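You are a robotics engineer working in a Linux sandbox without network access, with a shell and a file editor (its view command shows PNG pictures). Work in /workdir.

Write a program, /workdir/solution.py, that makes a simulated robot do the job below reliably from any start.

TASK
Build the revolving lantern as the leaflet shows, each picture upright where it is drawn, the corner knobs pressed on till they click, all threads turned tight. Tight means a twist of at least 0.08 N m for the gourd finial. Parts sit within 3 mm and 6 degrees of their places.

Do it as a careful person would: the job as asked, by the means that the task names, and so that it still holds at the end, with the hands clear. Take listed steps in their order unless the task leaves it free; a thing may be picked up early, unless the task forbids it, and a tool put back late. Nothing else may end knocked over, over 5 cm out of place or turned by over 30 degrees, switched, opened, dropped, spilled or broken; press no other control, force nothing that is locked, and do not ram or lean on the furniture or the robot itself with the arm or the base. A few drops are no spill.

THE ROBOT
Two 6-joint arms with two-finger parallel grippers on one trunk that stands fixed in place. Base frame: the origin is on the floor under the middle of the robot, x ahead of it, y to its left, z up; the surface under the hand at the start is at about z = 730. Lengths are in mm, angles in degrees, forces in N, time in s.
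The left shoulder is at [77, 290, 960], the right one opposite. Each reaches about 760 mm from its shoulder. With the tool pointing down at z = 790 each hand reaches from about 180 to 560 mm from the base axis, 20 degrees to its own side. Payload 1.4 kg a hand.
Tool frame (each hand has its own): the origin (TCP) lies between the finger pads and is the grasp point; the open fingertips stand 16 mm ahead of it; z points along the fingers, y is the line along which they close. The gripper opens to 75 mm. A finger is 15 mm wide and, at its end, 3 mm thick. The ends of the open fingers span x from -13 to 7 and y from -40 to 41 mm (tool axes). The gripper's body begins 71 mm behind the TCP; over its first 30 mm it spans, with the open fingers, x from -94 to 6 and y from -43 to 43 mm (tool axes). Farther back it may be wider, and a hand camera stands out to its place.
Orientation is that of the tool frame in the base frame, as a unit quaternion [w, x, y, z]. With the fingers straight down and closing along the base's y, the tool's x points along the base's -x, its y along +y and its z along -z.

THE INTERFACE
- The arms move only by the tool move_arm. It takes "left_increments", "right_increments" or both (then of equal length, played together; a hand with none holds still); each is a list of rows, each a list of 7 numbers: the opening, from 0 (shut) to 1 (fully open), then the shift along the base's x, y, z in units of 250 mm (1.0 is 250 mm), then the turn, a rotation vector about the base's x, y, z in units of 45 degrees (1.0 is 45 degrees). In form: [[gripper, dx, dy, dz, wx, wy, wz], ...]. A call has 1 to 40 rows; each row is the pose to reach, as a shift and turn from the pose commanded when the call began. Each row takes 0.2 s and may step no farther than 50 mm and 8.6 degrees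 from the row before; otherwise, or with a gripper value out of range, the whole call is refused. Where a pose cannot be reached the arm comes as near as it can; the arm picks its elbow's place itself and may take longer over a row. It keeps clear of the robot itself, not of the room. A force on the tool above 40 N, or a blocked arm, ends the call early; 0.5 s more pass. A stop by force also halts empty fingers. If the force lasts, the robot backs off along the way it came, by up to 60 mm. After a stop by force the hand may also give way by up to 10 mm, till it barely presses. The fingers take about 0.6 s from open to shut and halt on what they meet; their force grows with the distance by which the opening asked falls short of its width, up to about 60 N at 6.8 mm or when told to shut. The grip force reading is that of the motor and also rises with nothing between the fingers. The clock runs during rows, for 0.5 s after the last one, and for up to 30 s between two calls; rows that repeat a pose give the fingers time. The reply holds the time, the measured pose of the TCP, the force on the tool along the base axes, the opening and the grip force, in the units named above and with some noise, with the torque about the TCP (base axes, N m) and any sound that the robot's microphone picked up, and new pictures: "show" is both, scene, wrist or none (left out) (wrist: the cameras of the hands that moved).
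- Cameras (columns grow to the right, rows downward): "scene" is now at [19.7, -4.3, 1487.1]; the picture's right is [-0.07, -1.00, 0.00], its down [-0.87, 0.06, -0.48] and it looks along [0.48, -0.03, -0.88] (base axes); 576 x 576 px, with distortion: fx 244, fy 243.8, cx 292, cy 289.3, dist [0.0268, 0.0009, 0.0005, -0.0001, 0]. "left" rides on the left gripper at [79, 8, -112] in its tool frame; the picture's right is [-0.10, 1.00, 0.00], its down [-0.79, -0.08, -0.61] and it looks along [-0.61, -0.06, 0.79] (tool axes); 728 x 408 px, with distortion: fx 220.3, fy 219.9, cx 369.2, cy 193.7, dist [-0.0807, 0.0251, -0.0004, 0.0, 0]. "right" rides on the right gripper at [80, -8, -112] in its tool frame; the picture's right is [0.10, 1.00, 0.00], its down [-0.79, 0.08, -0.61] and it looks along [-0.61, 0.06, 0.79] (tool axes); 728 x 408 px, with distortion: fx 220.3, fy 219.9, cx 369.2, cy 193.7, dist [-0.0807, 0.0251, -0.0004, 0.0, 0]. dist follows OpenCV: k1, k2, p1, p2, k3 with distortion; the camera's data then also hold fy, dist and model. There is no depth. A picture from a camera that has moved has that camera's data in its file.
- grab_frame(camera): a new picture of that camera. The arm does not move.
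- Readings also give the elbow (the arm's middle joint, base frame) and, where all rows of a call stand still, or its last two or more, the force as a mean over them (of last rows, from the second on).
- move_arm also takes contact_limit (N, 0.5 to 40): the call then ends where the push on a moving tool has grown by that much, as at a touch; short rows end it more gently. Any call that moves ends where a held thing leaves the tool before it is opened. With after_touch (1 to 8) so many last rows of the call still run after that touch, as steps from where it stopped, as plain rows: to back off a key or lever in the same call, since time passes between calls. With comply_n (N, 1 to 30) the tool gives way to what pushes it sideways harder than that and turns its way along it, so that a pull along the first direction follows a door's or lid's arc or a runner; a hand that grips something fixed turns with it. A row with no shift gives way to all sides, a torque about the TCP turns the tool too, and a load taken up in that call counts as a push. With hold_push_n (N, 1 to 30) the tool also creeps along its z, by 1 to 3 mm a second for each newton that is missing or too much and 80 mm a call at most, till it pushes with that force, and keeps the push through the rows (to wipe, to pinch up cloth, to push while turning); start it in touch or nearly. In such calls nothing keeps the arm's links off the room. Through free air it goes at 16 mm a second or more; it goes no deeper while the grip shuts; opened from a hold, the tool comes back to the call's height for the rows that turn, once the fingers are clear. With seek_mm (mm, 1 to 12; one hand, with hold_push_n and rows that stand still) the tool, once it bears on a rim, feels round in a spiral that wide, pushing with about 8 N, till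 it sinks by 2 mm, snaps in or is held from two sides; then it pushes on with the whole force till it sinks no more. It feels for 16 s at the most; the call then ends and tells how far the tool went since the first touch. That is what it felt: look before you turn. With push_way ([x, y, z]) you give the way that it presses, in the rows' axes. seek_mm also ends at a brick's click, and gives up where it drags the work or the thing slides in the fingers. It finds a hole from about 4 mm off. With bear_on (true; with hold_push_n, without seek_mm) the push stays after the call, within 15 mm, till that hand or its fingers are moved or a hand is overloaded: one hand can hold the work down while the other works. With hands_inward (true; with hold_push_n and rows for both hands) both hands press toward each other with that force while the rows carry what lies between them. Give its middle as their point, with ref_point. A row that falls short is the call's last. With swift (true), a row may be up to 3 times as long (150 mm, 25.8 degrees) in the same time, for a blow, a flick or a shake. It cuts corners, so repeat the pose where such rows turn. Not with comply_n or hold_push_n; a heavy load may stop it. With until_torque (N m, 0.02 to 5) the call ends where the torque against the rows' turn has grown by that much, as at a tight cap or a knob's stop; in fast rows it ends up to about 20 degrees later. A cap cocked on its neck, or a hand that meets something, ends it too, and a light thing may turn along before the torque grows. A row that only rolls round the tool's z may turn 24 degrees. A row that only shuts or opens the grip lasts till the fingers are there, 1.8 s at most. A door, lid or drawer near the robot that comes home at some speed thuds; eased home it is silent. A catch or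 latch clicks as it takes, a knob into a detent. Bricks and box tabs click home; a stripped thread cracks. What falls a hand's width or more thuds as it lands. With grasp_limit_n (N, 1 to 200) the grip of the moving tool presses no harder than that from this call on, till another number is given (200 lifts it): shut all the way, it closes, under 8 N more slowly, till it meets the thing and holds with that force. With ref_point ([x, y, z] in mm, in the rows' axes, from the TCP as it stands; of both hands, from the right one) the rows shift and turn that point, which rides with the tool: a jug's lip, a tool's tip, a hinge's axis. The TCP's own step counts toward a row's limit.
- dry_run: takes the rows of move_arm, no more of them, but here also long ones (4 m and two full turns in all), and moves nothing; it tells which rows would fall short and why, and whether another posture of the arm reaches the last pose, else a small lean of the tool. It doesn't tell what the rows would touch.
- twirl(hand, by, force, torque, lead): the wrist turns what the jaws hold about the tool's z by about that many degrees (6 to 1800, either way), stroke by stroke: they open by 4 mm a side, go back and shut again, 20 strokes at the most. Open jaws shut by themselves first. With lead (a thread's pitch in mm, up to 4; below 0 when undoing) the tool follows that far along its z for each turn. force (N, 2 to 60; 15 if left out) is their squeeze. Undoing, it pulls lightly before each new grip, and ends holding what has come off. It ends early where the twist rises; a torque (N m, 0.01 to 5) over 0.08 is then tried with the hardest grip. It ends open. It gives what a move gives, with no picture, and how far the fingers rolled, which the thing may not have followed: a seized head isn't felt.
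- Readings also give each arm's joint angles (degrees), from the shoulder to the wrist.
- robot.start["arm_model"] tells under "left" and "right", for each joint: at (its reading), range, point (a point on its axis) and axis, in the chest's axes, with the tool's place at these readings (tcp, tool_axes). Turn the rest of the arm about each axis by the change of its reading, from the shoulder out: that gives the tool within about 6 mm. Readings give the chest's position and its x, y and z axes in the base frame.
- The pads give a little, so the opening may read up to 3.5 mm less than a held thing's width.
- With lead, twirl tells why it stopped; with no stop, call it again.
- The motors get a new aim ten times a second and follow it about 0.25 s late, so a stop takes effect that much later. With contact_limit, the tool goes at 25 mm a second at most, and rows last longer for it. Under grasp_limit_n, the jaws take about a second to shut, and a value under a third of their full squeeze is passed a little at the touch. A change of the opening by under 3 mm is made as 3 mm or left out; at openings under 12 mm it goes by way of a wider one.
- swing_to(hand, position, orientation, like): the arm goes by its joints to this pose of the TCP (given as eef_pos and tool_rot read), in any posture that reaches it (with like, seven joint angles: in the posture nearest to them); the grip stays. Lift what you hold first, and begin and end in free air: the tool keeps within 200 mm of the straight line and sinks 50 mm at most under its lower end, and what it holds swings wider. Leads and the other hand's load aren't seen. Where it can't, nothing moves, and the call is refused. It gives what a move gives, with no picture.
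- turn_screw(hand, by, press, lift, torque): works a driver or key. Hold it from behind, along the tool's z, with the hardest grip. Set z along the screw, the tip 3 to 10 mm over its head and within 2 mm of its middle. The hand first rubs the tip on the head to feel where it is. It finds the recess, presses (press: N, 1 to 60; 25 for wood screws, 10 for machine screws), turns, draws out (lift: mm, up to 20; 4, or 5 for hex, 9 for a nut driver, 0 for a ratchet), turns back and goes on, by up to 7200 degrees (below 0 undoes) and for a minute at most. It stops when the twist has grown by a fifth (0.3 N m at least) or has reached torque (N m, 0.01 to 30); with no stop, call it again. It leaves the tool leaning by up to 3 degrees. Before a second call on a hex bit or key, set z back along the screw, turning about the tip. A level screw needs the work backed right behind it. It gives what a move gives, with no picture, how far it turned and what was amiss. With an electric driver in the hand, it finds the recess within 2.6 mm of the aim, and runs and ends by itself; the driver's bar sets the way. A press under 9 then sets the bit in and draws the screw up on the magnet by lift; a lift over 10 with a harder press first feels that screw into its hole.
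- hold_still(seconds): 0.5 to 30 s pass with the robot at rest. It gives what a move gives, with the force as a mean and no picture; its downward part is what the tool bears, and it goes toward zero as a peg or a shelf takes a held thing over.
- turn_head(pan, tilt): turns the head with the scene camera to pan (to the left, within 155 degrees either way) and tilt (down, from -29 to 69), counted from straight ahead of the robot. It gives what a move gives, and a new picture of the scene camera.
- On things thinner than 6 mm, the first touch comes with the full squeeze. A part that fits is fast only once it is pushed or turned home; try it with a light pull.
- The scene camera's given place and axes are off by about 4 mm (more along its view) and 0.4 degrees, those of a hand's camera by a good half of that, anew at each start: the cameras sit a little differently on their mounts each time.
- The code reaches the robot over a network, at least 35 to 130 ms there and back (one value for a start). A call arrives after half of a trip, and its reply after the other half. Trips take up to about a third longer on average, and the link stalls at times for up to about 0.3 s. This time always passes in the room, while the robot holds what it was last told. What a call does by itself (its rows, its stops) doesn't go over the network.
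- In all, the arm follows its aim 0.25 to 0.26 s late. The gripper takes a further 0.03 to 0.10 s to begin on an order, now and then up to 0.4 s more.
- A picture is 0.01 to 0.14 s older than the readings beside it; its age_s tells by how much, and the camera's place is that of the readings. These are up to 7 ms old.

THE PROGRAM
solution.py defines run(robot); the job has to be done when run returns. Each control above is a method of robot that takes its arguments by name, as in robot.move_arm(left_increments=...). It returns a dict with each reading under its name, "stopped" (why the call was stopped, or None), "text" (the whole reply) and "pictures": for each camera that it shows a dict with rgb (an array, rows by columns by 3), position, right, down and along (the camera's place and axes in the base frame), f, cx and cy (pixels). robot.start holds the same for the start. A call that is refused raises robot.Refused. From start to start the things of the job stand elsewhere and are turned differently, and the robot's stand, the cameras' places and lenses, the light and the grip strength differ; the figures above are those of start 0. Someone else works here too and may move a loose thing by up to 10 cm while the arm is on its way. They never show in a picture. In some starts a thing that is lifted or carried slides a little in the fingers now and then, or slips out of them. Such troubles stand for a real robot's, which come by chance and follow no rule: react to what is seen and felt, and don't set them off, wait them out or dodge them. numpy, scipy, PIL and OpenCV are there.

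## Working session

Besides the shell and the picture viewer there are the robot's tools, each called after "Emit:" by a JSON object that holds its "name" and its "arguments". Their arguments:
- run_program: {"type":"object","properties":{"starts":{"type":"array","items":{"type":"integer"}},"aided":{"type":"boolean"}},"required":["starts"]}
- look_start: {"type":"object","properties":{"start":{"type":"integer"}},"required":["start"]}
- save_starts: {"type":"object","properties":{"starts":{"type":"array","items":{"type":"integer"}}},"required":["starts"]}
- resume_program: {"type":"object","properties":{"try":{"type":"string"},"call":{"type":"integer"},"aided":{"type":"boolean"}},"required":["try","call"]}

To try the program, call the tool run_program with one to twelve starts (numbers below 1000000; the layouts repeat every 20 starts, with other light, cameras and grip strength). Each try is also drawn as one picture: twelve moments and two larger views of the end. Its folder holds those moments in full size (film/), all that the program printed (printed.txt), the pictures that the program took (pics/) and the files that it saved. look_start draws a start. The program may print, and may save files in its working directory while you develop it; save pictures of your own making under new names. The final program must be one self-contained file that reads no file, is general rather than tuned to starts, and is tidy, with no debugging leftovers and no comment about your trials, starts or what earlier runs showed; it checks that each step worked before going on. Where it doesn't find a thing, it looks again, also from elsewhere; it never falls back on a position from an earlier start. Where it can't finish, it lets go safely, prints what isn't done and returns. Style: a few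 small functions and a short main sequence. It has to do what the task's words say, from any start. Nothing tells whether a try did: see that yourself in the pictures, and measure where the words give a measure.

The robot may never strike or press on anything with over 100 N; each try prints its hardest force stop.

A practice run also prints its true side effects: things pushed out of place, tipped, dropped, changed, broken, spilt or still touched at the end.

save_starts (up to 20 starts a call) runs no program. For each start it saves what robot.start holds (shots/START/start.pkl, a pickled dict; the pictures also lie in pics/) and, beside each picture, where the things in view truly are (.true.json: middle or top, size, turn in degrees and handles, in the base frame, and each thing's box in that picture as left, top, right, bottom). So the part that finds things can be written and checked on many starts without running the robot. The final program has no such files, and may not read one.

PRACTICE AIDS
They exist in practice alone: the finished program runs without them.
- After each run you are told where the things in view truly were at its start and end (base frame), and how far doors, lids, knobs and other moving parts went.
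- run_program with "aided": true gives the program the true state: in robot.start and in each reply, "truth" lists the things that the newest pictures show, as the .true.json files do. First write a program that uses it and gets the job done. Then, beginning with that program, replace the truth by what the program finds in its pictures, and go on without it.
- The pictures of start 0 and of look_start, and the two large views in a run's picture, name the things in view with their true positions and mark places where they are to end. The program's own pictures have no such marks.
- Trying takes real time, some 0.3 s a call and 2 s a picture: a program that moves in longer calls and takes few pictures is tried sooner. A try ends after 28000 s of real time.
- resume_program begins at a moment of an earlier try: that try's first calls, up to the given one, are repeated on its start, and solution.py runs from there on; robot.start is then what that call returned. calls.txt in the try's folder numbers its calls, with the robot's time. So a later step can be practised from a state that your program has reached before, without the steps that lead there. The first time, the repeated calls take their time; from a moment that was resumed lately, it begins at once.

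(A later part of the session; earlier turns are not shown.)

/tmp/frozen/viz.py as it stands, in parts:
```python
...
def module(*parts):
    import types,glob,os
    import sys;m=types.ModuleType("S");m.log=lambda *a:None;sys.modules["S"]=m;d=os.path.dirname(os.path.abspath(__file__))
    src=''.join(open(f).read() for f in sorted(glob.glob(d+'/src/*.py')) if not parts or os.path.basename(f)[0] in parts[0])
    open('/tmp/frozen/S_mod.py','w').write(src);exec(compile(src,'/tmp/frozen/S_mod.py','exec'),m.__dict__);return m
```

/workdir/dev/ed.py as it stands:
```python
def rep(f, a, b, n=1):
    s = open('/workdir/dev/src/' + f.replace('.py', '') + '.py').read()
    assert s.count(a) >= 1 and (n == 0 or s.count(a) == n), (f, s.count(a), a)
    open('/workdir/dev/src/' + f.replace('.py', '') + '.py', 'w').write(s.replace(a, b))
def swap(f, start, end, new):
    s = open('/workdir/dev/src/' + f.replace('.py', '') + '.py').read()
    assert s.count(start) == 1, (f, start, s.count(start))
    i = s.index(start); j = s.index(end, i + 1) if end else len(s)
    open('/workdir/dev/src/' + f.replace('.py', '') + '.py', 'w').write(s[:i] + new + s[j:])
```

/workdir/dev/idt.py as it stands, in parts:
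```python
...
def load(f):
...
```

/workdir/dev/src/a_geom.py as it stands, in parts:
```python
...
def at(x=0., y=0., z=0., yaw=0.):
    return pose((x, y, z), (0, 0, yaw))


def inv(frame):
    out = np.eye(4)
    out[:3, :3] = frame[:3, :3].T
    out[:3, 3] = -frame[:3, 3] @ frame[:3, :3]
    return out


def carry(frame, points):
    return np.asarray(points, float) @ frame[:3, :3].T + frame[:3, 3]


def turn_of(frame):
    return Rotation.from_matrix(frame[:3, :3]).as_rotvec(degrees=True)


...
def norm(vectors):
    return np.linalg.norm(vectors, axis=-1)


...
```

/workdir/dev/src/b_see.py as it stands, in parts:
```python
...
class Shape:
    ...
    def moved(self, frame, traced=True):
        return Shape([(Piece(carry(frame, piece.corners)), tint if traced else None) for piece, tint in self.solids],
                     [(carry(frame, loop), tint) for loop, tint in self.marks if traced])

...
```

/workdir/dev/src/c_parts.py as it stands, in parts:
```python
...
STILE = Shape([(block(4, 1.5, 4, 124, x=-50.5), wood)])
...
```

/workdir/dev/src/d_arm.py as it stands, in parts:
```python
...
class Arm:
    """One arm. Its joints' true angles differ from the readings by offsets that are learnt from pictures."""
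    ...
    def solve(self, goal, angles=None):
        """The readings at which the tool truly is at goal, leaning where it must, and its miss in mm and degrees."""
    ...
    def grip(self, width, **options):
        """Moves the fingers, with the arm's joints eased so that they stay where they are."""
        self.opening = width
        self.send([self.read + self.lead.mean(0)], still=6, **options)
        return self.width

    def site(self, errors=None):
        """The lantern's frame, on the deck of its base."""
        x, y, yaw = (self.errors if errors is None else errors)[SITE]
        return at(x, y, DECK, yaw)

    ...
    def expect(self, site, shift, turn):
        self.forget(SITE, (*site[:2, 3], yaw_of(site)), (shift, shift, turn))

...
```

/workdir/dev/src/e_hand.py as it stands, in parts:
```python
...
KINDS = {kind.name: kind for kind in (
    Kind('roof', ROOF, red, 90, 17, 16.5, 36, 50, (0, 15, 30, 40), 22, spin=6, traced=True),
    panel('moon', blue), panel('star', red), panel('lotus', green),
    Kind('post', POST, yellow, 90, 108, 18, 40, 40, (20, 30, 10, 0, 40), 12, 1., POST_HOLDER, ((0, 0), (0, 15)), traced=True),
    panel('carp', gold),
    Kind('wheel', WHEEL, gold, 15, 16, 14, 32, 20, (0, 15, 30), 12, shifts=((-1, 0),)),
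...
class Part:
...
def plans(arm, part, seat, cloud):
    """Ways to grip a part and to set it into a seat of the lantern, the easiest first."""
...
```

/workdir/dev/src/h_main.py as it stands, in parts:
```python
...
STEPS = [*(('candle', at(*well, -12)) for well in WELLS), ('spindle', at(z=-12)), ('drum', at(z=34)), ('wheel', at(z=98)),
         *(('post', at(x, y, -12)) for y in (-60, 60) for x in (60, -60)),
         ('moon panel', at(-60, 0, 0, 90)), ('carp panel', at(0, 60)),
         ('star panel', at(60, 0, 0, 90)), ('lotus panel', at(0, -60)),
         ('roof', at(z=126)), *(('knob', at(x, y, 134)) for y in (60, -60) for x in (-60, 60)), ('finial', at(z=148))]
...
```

```bash
cd /workdir/dev; python3 - <<'E'
from ed import rep
rep('e_hand',"""                ((0, 0), (12, 0), (-20, 0)), aside=60, front=STILE, cants=(0, 7, -7, 14, -14), traced=True)""",
"""                ((0, 0), (12, 0), (-20, 0)), aside=60, front=STILE, cants=sorted(np.arange(-14, 15, 3.5), key=abs), traced=True)""")
rep('e_hand','''for more and more canted grips until one is easy."""''','''for more and more canted grips until one is easy.

    A canted grip twists the part in its holder, which may then drag the tray along.
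    """''')
rep('e_hand',"yield take + 3 * abs(cant) + blind","yield take + 4 * abs(cant) + blind")
E
cat > t61.py <<'E'
import sys,pickle,json,numpy as np,glob,time,viz
m=viz.module('abcdefgh');m.log=lambda *a:0
np.set_printoptions(precision=0,suppress=True,linewidth=200)
class R: pass
for s0 in map(int,sys.argv[1:]):
    R.start=pickle.load(open(f'/workdir/shots/{s0}/start.pkl','rb')); arm=m.Arm(R,'left'); truth={}
    for f in glob.glob(f'/workdir/shots/{s0}/pics/*.true.json'):
        d=json.load(open(f));d=d if isinstance(d,list) else d.get('things') or d.get('truth')
        for t in d:
            if 'panel' in t['name']: truth[t['name'].split()[1]]=m.at(*t['centre'][:2],736,t['yaw'])
    arm.expect(m.at(*{5:(382,-60),13:(400,-44)}.get(s0,(350,-60)),754,-7),1,1)
    lantern=m.BASE
    for n,seat in m.STEPS[:9]: lantern=lantern+m.KINDS[n].shape.moved(seat)
    order=['moon','carp','star','lotus']
    for i,n in enumerate(order):
        kind=m.KINDS[n+' panel'];seat=dict(m.STEPS)[n+' panel']
        if n in truth and not 290<truth[n][0,3]<520:
            cloud=np.vstack([m.carry(arm.site(),lantern.cloud)]+[m.carry(truth[o],kind.shape.cloud) for o in order[i+1:] if o in truth]);t=time.time()
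            P=m.plans(arm,m.Part(kind,truth[n]),seat,cloud)
            print(s0,n,truth[n][:2,3],' | '.join(f"{p.effort:.0f} p{np.degrees(np.arccos(-p.grip[2,2])):.0f} x{p.grip[0,3]:.0f} c{m.norm(m.turn_of(m.inv(p.grip)@p.pick)):.1f} e{arm.solve(p.frame@p.pick)[0][2]:.0f}" for p in P[:3]),f'{time.time()-t:.1f}s',flush=True)
        lantern=lantern+kind.shape.moved(seat)
E
(timeout 200 python3 t61.py 3 5 6 9 0 14 > /tmp/o1 &  timeout 200 python3 t61.py 13 8 12 18 7 1 > /tmp/o2; wait); cat /tmp/o1 /tmp/o2; cd ../runs; for s in 044_start*; do echo $s $(ls $s/pics | grep scene.png); done
```

```text
3 carp [567. 322.] 43 p37 x8 c3.5 e47 | 45 p30 x9 c3.5 e49 | 48 p30 x-3 c3.5 e48 2.0s
5 carp [606. 321.] 77 p30 x-23 c14.0 e51 | 81 p37 x-4 c14.0 e51 | 84 p30 x9 c10.5 e43 2.8s
5 lotus [536. 322.] 46 p44 x7 c0.0 e56 | 49 p44 x-5 c0.0 e55 | 51 p50 x6 c0.0 e54 1.2s
6 moon [200. 266.] 88 p30 x-23 c10.5 e143 | 94 p23 x-2 c10.5 e140 | 97 p37 x-4 c14.0 e142 2.9s
6 star [270. 268.] 41 p44 x7 c0.0 e138 | 44 p44 x-5 c0.0 e137 | 57 p50 x6 c0.0 e137 1.5s
9 carp [560. 258.] 33 p30 x-23 c3.5 e54 | 37 p37 x8 c0.0 e45 | 42 p23 x-22 c3.5 e54 1.7s
0 moon [251. 326.] 32 p30 x-23 c0.0 e141 | 38 p37 x-4 c0.0 e141 | 40 p23 x-2 c0.0 e139 1.8s
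14 moon [251. 293.] 31 p30 x-23 c0.0 e140 | 38 p37 x-4 c0.0 e140 | 40 p30 x-3 c0.0 e141 1.8s
13 carp [602. 406.] 64 p37 x8 c10.5 e51 | 64 p30 x-23 c10.5 e50 | 66 p37 x-4 c10.5 e51 2.1s
13 lotus [532. 408.] 31 p44 x-5 c0.0 e67 | 31 p44 x7 c0.0 e68 | 32 p50 x6 c0.0 e69 1.2s
8 moon [195. 255.] 95 p30 x-23 c14.0 e142 | 102 p23 x-2 c10.5 e140 | 103 p23 x-22 c14.0 e142 2.9s
8 star [265. 255.] 44 p44 x-5 c0.0 e139 | 45 p44 x7 c0.0 e140 | 55 p50 x6 c0.0 e139 1.6s
12 moon [236. 289.] 46 p30 x-23 c0.0 e142 | 50 p23 x-22 c0.0 e141 | 52 p30 x-3 c3.5 e141 2.0s
18 carp [564. 339.] 36 p37 x8 c3.5 e52 | 38 p30 x-23 c3.5 e50 | 40 p30 x9 c3.5 e52 1.9s
7 carp [548. 226.] 20 p37 x8 c0.0 e55 | 21 p30 x-23 c0.0 e53 | 22 p37 x-4 c0.0 e54 1.5s
1 moon [255. 305.] 28 p30 x-23 c0.0 e138 | 33 p30 x-3 c0.0 e140 | 35 p23 x-22 c0.0 e138 1.9s
044_start100 000_scene.png 004_scene.png 069_scene.png 145_scene.png 585_scene.png
044_start101 000_scene.png 004_scene.png 084_scene.png 603_scene.png
044_start102 000_scene.png 004_scene.png 086_scene.png
044_start103 000_scene.png 004_scene.png 069_scene.png 209_scene.png 726_scene.png 760_scene.png 796_scene.png 832_scene.png 870_scene.png 908_scene.png
044_start104 000_scene.png 004_scene.png 069_scene.png
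044_start105 000_scene.png 004_scene.png 070_scene.png 577_scene.png 611_scene.png
044_start106 000_scene.png 004_scene.png 069_scene.png
044_start107 000_scene.png 004_scene.png 069_scene.png
044_start108 000_scene.png 004_scene.png 069_scene.png 110_scene.png
044_start109 000_scene.png 004_scene.png 085_scene.png 540_scene.png
044_start110 000_scene.png 004_scene.png 072_scene.png
044_start111 000_scene.png 004_scene.png 072_scene.png
```

```bash
cd /workdir/runs; python3 - <<'E'
import cv2,numpy as np,glob
rows=[]
for s,n in [(100,145),(100,585),(101,603),(103,209),(105,577),(105,611),(108,110),(109,540)]:
    fs=sorted(glob.glob(f'044_start{s}/pics/*.png'),key=lambda f:int(f.split('/')[-1].split('_')[0]))
    i=[k for k,f in enumerate(fs) if f.endswith(f'/{n}_scene.png')][0]; ims=[]
    for f in fs[i-4:i+2]:
        im=cv2.imread(f)
        if 'scene' in f: im=cv2.resize(im[180:340,150:436],(300,168),interpolation=cv2.INTER_CUBIC)
        else: im=cv2.resize(cv2.rotate(im,cv2.ROTATE_180)[110:400,110:628],(300,168),interpolation=cv2.INTER_AREA)
        cv2.putText(im,f'{s} '+f.split('/')[-1][:-4],(2,14),0,.5,(255,255,255),2);ims.append(im)
    rows.append(np.hstack(ims))
cv2.imwrite('/tmp/a.png',np.vstack(rows))
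E
```

```text
(no output)
```

View /tmp/a.png

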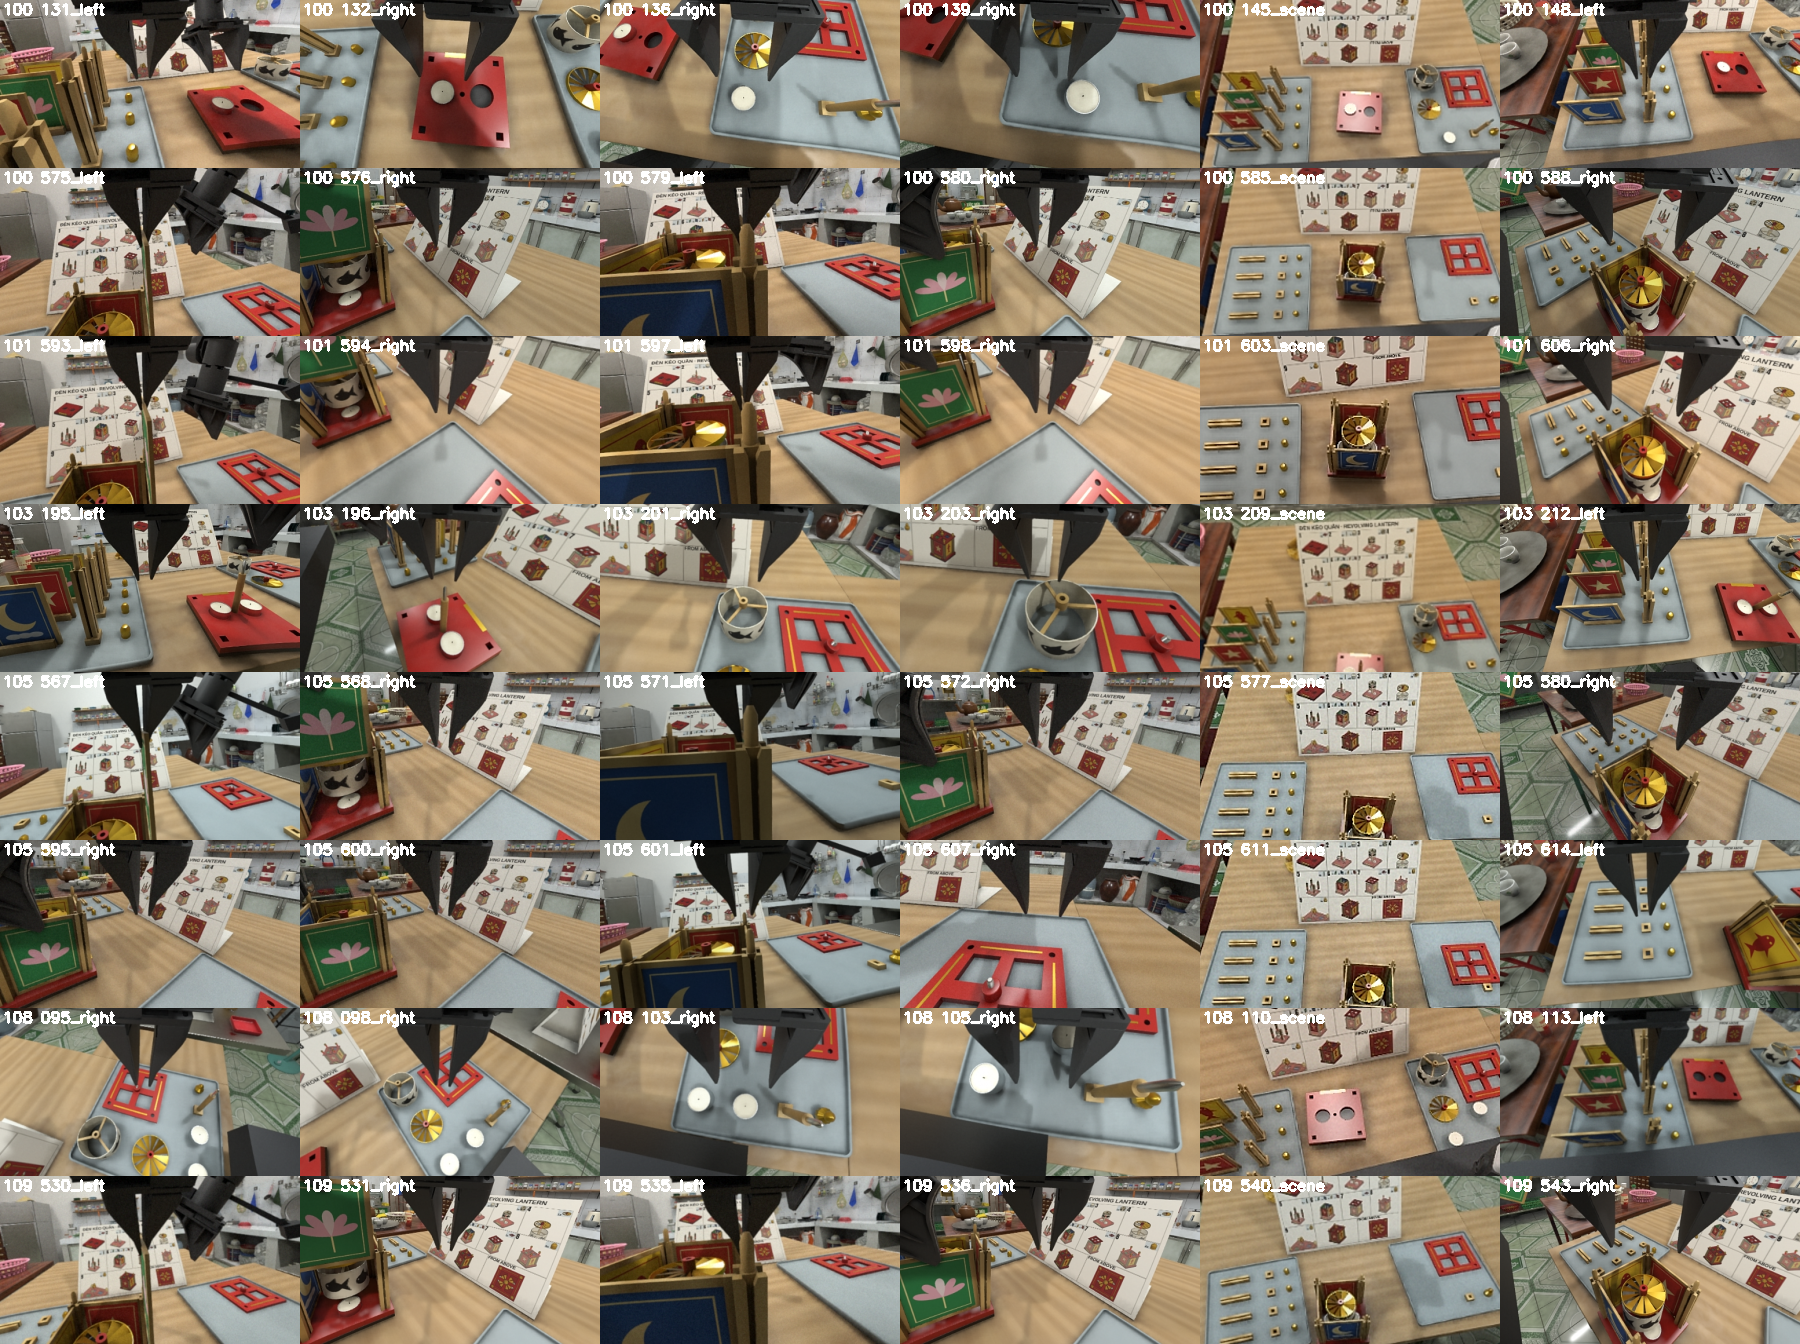

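```bash
cd /workdir/dev; ls; cat final.sh; diff <(cat src_v1/*) <(cat src/*); cmp final_v1.py ../solution.py && echo same; wc ../solution.py
```

```text
__pycache__
build.sh
calib.pkl
calib1.0.pkl
calib1.6.pkl
calib2.2.pkl
cam.py
cat.py
cmp.py
devhook.py
ed.py
fake.py
final.py
final.sh
final_v1.py
fits.pkl
fits.py
ida.sh
idt.py
idv.py
jobs.py
kin.py
lg.sh
lib0.py
meas.py
mont.py
mv.py
ok.sh
plot.py
reach.py
resume.sh
sm.sh
src
src_old1
src_old2
src_old3
src_old4
src_old5
src_old6
src_old7
src_old8
src_old9
src_v1
st.py
state.sh
t1.py
t10.py
t11.py
t12.py
t13.py
t14.py
t15.py
t16.py
t17.py
t18.py
t19.py
t2.py
t20.py
t21.py
t22.py
t23.py
t24.py
t25.py
t26.py
t27.py
t28.py
t29.py
t3.py
t30.py
t31.py
t32.py
t33.py
t34.py
t35.py
t36.py
t37.py
t38.py
t39.py
t4.py
t40.py
t41.py
t42.py
t43.py
t44.py
t45.py
t46.py
t47.py
t48.py
t49.py
t5.py
t50.py
t51.py
t52.py
t53.py
t54.py
t55.py
t56.py
t57.py
t58.py
t59.py
t6.py
t60.py
t61.py
t7.py
t8.py
t9.py
tb.py
te.py
tf.py
tg.py
tl.py
tm.py
tp.py
tq.py
tr.py
tray.py
tv.py
viz.py
x1.py
x10.py
x11.py
x12.py
x13.py
x2.py
x3.py
x4.py
x5.py
x6.py
x7.py
x8.py
x9.py
xcant.py
xdrop.py
xlib.py
xsurvey.py
xtruth.py
#!/bin/bash
cd /workdir/dev; cat src/[a-h]*.py | grep -vE '^\s*log\(' > final.py; python3 -m py_compile final.py && cp final.py ../solution.py; grep -nE '(^|[^.])\blog\(' final.py; wc final.py
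938c938
<                 ((0, 0), (12, 0), (-20, 0)), aside=60, front=STILE, cants=(0, 7, -7, 14, -14), traced=True)
---
>                 ((0, 0), (12, 0), (-20, 0)), aside=60, front=STILE, cants=sorted(np.arange(-14, 15, 3.5), key=abs), traced=True)
1008c1008,1011
<     """The effort, the pose to look from and the pose to grip in, for more and more canted grips until one is easy."""
---
>     """The effort, the pose to look from and the pose to grip in, for more and more canted grips until one is easy.
> 
>     A canted grip twists the part in its holder, which may then drag the tray along.
>     """
1015c1018
<             yield take + 3 * abs(cant) + blind + effort(arm, [frame @ look], cloud, kind.opening, 3) / 2, look, pick
---
>             yield take + 4 * abs(cant) + blind + effort(arm, [frame @ look], cloud, kind.opening, 3) / 2, look, pick
same
 1748 10813 86523 ../solution.py
```

```bash
cd /workdir/dev; grep -n "cants" src/*.py; awk 'length>130{print FILENAME": "FNR": "length}' src/*.py
```

```text
src/e_hand.py:26:    cants: tuple = (0,)         # how far the fingers may lean sideways to reach it
src/e_hand.py:40:                ((0, 0), (12, 0), (-20, 0)), aside=60, front=STILE, cants=sorted(np.arange(-14, 15, 3.5), key=abs), traced=True)
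src/e_hand.py:114:    for cant in kind.cants:
src/d_arm.py: 368: 178
src/f_bench.py: 43: 170
src/g_steps.py: 32: 271
src/g_steps.py: 128: 205
src/g_steps.py: 274: 160
```

```bash
cd /workdir/dev; sed -n 880,1130p final_v1.py
```

```text
            spread[unknowns, unknowns] += np.diag(np.square(doubt))
            found = find(picture, shape, lambda x: place(self.errors + x), spread, covers)
            merit = found[2] - (unknowns == SLIP) * max(found[0] @ np.linalg.solve(spread, found[0]) - 10, 0) / 25
            best = (*found[:2], merit) if merit > best[2] + .1 else best
            if best[2] > .8:
                break
        if best[0] is not None:
            self.errors, self.spread = self.errors + best[0], best[1]
        return best[0] is not None

    def sight(self, picture, shape, covers=(), drift=0.):
        """Learns from a picture of the lantern, which may have drifted by some mm. Tells whether it was seen."""
        covers = seen_from(inv(self.lens()), [*covers, *hand(self.width)])
        return self.learn(picture, shape, lambda errors: inv(self.eye(errors)) @ self.site(errors), covers, SITE,
                          (drift, drift, drift / 2))


# ---------------------------------------------------------------- kinds of parts, and how to grip them

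@dataclasses.dataclass(eq=False)
class Kind:
    """How a kind of part is handled; heights are in its own frame."""
    name: str
    shape: Shape
    tint: object                # what shows at its middle
    period: float               # it is gripped and set alike after this turn about z
    pinch: float                # height of the grip
    width: float                # what the jaws then hold
    opening: float
    squeeze: float
    pitches: tuple              # how far the fingers may lean from the vertical, the best first
    depth: float                # how far it goes down into its seat
    lean: float = .3            # how crooked it may stand
    holder: Shape = Shape([])
    shifts: tuple = ((0, 0),)   # places of the grip, ahead and up, the best first
    aside: float = 0.           # how far from its side it is looked at
    front: Shape = None         # what the camera sees of it in the hand, if not all
    skirt: float = 0.           # how far it reaches down past the part of it that enters
    proud: float = 0.           # how far it stays above its seat until it is pressed or turned home
    threaded: bool = False      # whether it catches at the first touch of its seat
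    cants: tuple = (0,)         # how far the fingers may lean sideways to reach it
    relief: float = 1.          # how far a picture may correct its height
    spin: float = 0.            # how far it may turn about z in the fingers
    posts: int = 3              # from how many places the other hand tries to see it over its seat
    traced: bool = False        # whether its edges help to find the lantern afterwards

    def afar(self):
        """How it looks from afar on its tray."""
        return DRUM_AFAR if self.shape is DRUM else self.shape + self.holder


def panel(picture, tint):
    return Kind(picture + ' panel', PANELS[tint], tint, 180, 113, 3, 28, 30, (37, 44, 30, 50, 57, 23), 126, 3., RACK,
                ((0, 0), (12, 0), (-20, 0)), aside=60, front=STILE, cants=(0, 7, -7, 14, -14), traced=True)


# In the order in which they are told apart best.
KINDS = {kind.name: kind for kind in (
    Kind('roof', ROOF, red, 90, 17, 16.5, 36, 50, (0, 15, 30, 40), 22, spin=6, traced=True),
    panel('moon', blue), panel('star', red), panel('lotus', green),
    Kind('post', POST, yellow, 90, 108, 18, 40, 40, (20, 30, 10, 0, 40), 12, 1., POST_HOLDER, ((0, 0), (0, 15)), traced=True),
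    panel('carp', gold),
    Kind('wheel', WHEEL, gold, 15, 16, 14, 32, 20, (0, 15, 30), 12, shifts=((-1, 0),)),
    Kind('drum', DRUM, yellow, 15, 61, 14, 32, 20, (0, 15, 30, 45), 23, shifts=((-1.5, 0),), skirt=53),
    Kind('spindle', SPINDLE, yellow, 15, 78, 12, 36, 30, (20, 10, 30, 0, 40, -10), 12, 1., SPINDLE_HOLDER),
    Kind('candle', CANDLE, pale, 15, 23, 38, 58, 22, (0, 15, -15, 30, -25), 12, posts=1),
    Kind('finial', FINIAL, gold, 15, 13, 24.5, 44, 20, (0, 10, -10), 8, shifts=((-2, 0),), proud=6, threaded=True,
         relief=2.5, posts=5),
    Kind('knob', KNOB, gold, 15, 12, 18, 38, 40, (0, 10, 20, 30, 40, -10), 14, proud=2.5, relief=1.6))}


@dataclasses.dataclass(eq=False)
class Part:
    kind: Kind
    frame: np.ndarray           # where it stands, or stood before it was taken
    arm: Arm = None             # the arm that is to take it
    taken: np.ndarray = None    # its frame in the tool's as it was gripped
    held: np.ndarray = None     # the same now, while it is in the hand
    twists: tuple = ()          # the torques with which it was turned so far

    @property
    def free(self):
        """Whether it is neither in the hand nor caught on the lantern."""
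        return self.held is None and not self.arm.caught


@dataclasses.dataclass
class Plan:
    """A way to move a part: its frame and its seat as turned for the grip, and the tool's poses in the part's frame."""
    effort: float
    frame: np.ndarray
    seat: np.ndarray
    look: np.ndarray
    pick: np.ndarray
    grip: np.ndarray


def aim(point, yaw, pitch=0., back=0., cant=0.):
    """The tool's pose with the fingertips' pinch on a point or back from it, pitched towards yaw and canted sideways."""
    return at(*point, yaw) @ pose(turn=(cant, 0, 0)) @ pose(turn=(0, -pitch, 0)) @ DOWN @ at(z=-back) @ at(*-np.array(PINCH))


def effort(arm, goals, cloud, width, strict):
    """How awkward it is for the arm to take these poses in turn."""
    total, angles = 0, None
    for goal in goals:
        angles, miss = arm.solve(goal, angles)
        room = np.minimum(angles - arm.limits[:, 0], arm.limits[:, 1] - angles)
        total += strict * miss + (np.maximum(10 - room, 0) ** 2).sum() / 10 + abs(angles[5]) / 60
        total += max(angles[2] - 134, 0) ** 2 / 4 + max(55 - angles[2], 0) ** 2 / 30
        if miss > 15:
            return total + 1000
        total += max(12 - arm.gap(angles, cloud, width), 0) ** 2
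    return total


def masked(arm, tool, shape, frame):
    """Whether the robot's stand hides much of a shape from the hand's camera."""
    back = inv(tool @ arm.lens())
    return hidden(carry(back @ frame, shape.cloud[::4]), [(STAND, back)]).mean() > .3


def picks(arm, kind, frame, point, pitch, cloud):
    """The effort, the pose to look from and the pose to grip in, for more and more canted grips until one is easy."""
    for cant in kind.cants:
        pick = aim(point, 0, pitch, cant=cant)
        take = effort(arm, [frame @ pick, at(z=25) @ frame @ pick], cloud, kind.opening, 15)
        for side in {kind.aside, -kind.aside} if take < 1000 else ():
            look = pick @ at(0, side, -70)
            blind = 200 * masked(arm, frame @ look, kind.shape, frame) + 15 * masked(arm, frame @ pick, kind.shape, frame)
            yield take + 3 * abs(cant) + blind + effort(arm, [frame @ look], cloud, kind.opening, 3) / 2, look, pick
        if take < 30:
            return


def plans(arm, part, seat, cloud):
    """Ways to grip a part and to set it into a seat of the lantern, the easiest first."""
    kind, found, yaws = part.kind, [], np.arange(0, 360, max(part.kind.period, 30))
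    rises = kind.depth + kind.skirt + 30, max(20 - kind.pinch, 0)
    for (rank, pitch), (place, (along, up)) in itertools.product(enumerate(kind.pitches), enumerate(kind.shifts)):
        if len(found) > 8 and min(plan.effort for plan in found) < 3 * (rank + place):
            continue
        point = along, 0, kind.pinch + up
        grip = aim(point, 0, pitch)
        sets = [effort(arm, [arm.site() @ seat @ at(z=rise, yaw=yaw) @ grip for rise in rises], cloud, kind.width + 12, 80)
                for yaw in yaws]
        for frame in (part.frame @ at(yaw=yaw) for yaw in yaws if min(sets) < 1000):
            for cost, look, pick in sorted(picks(arm, kind, frame, point, pitch, cloud), key=lambda entry: entry[0])[:1]:
                cost += min(sets) + 3 * (rank + place)
                found.append(Plan(cost, frame, seat @ at(yaw=yaws[np.argmin(sets)]), look, pick, grip))
    return sorted(found, key=lambda plan: plan.effort)


def locate(arm, picture, shape, frame, sigmas, covers=(), pivot=0.):
    """Refines a shape's frame from a picture, all in the tool's frame. Returns it and the share of edges found."""
    back = inv(arm.lens())

    def moved(x):
        return frame @ at(z=pivot) @ pose(x[:3], x[3:]) @ at(z=-pivot)

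    covers = seen_from(back, [*covers, *hand(arm.width)])
    x, _, share = find(picture, shape, lambda x: back @ moved(x), np.diag(np.square(sigmas)), covers)
    return moved(x), share


# ---------------------------------------------------------------- the bench: what stands where

PARK = np.array([-40, 5, 85, 80, 90, -20.])
HANDY, FACING = (350, -55), -7
# Where the idle hand may stand to watch the lantern: ahead of it, to the hand's own side, above the deck, yaw and pitch.
LOOKOUTS = [(x, y, z, yaw, pitch) for x, yaw in ((-40, 5), (30, 5), (90, 45))
            for y, z, pitch in itertools.product((145, 190, 240), (120, 165, 215), (15, 35))]
# From where a hand looks over its tray: ahead of its middle, outward from it, and the yaw.
TRAY_VIEWS = ((-110, -40, 0), (-10, -40, 0), (0, -30, 80), (-60, -60, 45))


def grid(z, spacing=5.):
    """Points over the part of the table that the arms reach."""
    x, y = np.meshgrid(np.arange(150, 720, spacing), np.arange(-720, 560, spacing), indexing='ij')
    return np.stack([x, y, np.full(x.shape, z)], -1)


def tray_spots(picture, margin):
    """Places on the trays, which are the bluest wide things on the table, and within a margin round them."""
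    points = grid(TRAY)
    pixels = picture.pixels(carry(inv(picture.eye), points))
    rgb = cv2.blur(picture.colours(pixels), (3, 3)) + 10
    hues, lit = np.diff(np.log(rgb)), (rgb.sum(-1) > .55 * np.median(rgb.sum(-1))) & (look_up(picture.free, pixels) > .5)
    bluest = lit & (hues.sum(-1) > np.percentile(hues.sum(-1)[lit], 85))
    tray = cv2.medianBlur((lit & (norm(hues - np.median(hues[bluest], 0)) < .045)).astype('u1'), 3)
    near = cv2.dilate(tray, np.ones((17, 17)))
    for column, row, columns, rows, _ in cv2.connectedComponentsWithStats(near)[2][1:]:
        near[row:row + rows, column:column + columns] = 1
    points[near == 0, 2] = TABLE
    return points[5 * cv2.distanceTransform(1 - near, cv2.DIST_L2, 5) <= margin]


def candidates(pictures, spots, kind, count):
    """Merits and frames of the places where parts of a kind may stand. What one picture suggests has to hold up in the others."""
    guesses, period = [], 120 if kind.afar is DRUM_AFAR else kind.period
    for picture in pictures:
        for _, frame in hunt(picture, kind.afar, kind.tint, period, spots, count + 2):
            if all(norm((frame - guess)[:2, 3]) > 6 or abs(wrap(yaw_of(inv(guess) @ frame), period)) > 10 for guess in guesses):
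                guesses.append(frame)
    found = [confirm(pictures, kind.afar, guess) for guess in guesses]
    for picture in pictures:
        picture.levels.clear()
    return [(merit, frame) for merit, frame in found if merit > .2]


def identify(pictures, spots, names, misses):
    """The parts with these names, the large ones first. Places where a close look missed a part count for less."""
    def rank(entry):
        return .25 * sum(norm((entry[1] - miss)[:2, 3]) < 15 for miss in misses) - entry[0]

    parts = []
    for kind in (kind for kind in KINDS.values() if kind.name in names):
        count, frames = names.count(kind.name), []
        for _, frame in sorted(candidates(pictures, spots, kind, count), key=rank):
            if len(frames) < count and all(norm((frame - other)[:2, 3]) > 25 for other in frames):
                frames.append(frame)
        for picture, frame in itertools.product(pictures, frames):
            picture.claim(kind.afar, frame)
        parts += [Part(kind, frame) for frame in frames]
    return parts


class Bench:
    """The arms, the loose parts, and the lantern as far as it is built."""

    def __init__(self, robot):
        self.robot, self.arms = robot, [Arm(robot, side) for side in ('left', 'right')]
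        self.arms[0].mate, self.arms[1].mate = self.arms[::-1]
        self.cast = colour_cast(robot.start['pictures']['scene'])
        self.loose, self.misses, self.lantern, self.lookout = None, [], BASE, None

    def things(self, arm, but=None):
        """Points on the lantern and the loose parts; before the survey, wherever parts might be."""
        if self.loose is None:
            points = grid(895., 25.).reshape(-1, 3)
            others = [points[norm(points[:, :2] - arm.site()[:2, 3]) > 190]]
        else:
            others = [carry(part.frame, part.kind.shape.cloud) for part in self.loose if part is not but and part.held is None]
        return np.vstack([carry(arm.site(), self.lantern.cloud), *others])

    def swing(self, arm, angles):
        arm.swing(angles, np.vstack([self.things(arm), arm.mate.cloud(arm.mate.read)]))

    def nearest(self, point):
        return min(self.arms, key=lambda arm: norm(arm.pivots[0, :2] - point[:2]))
```

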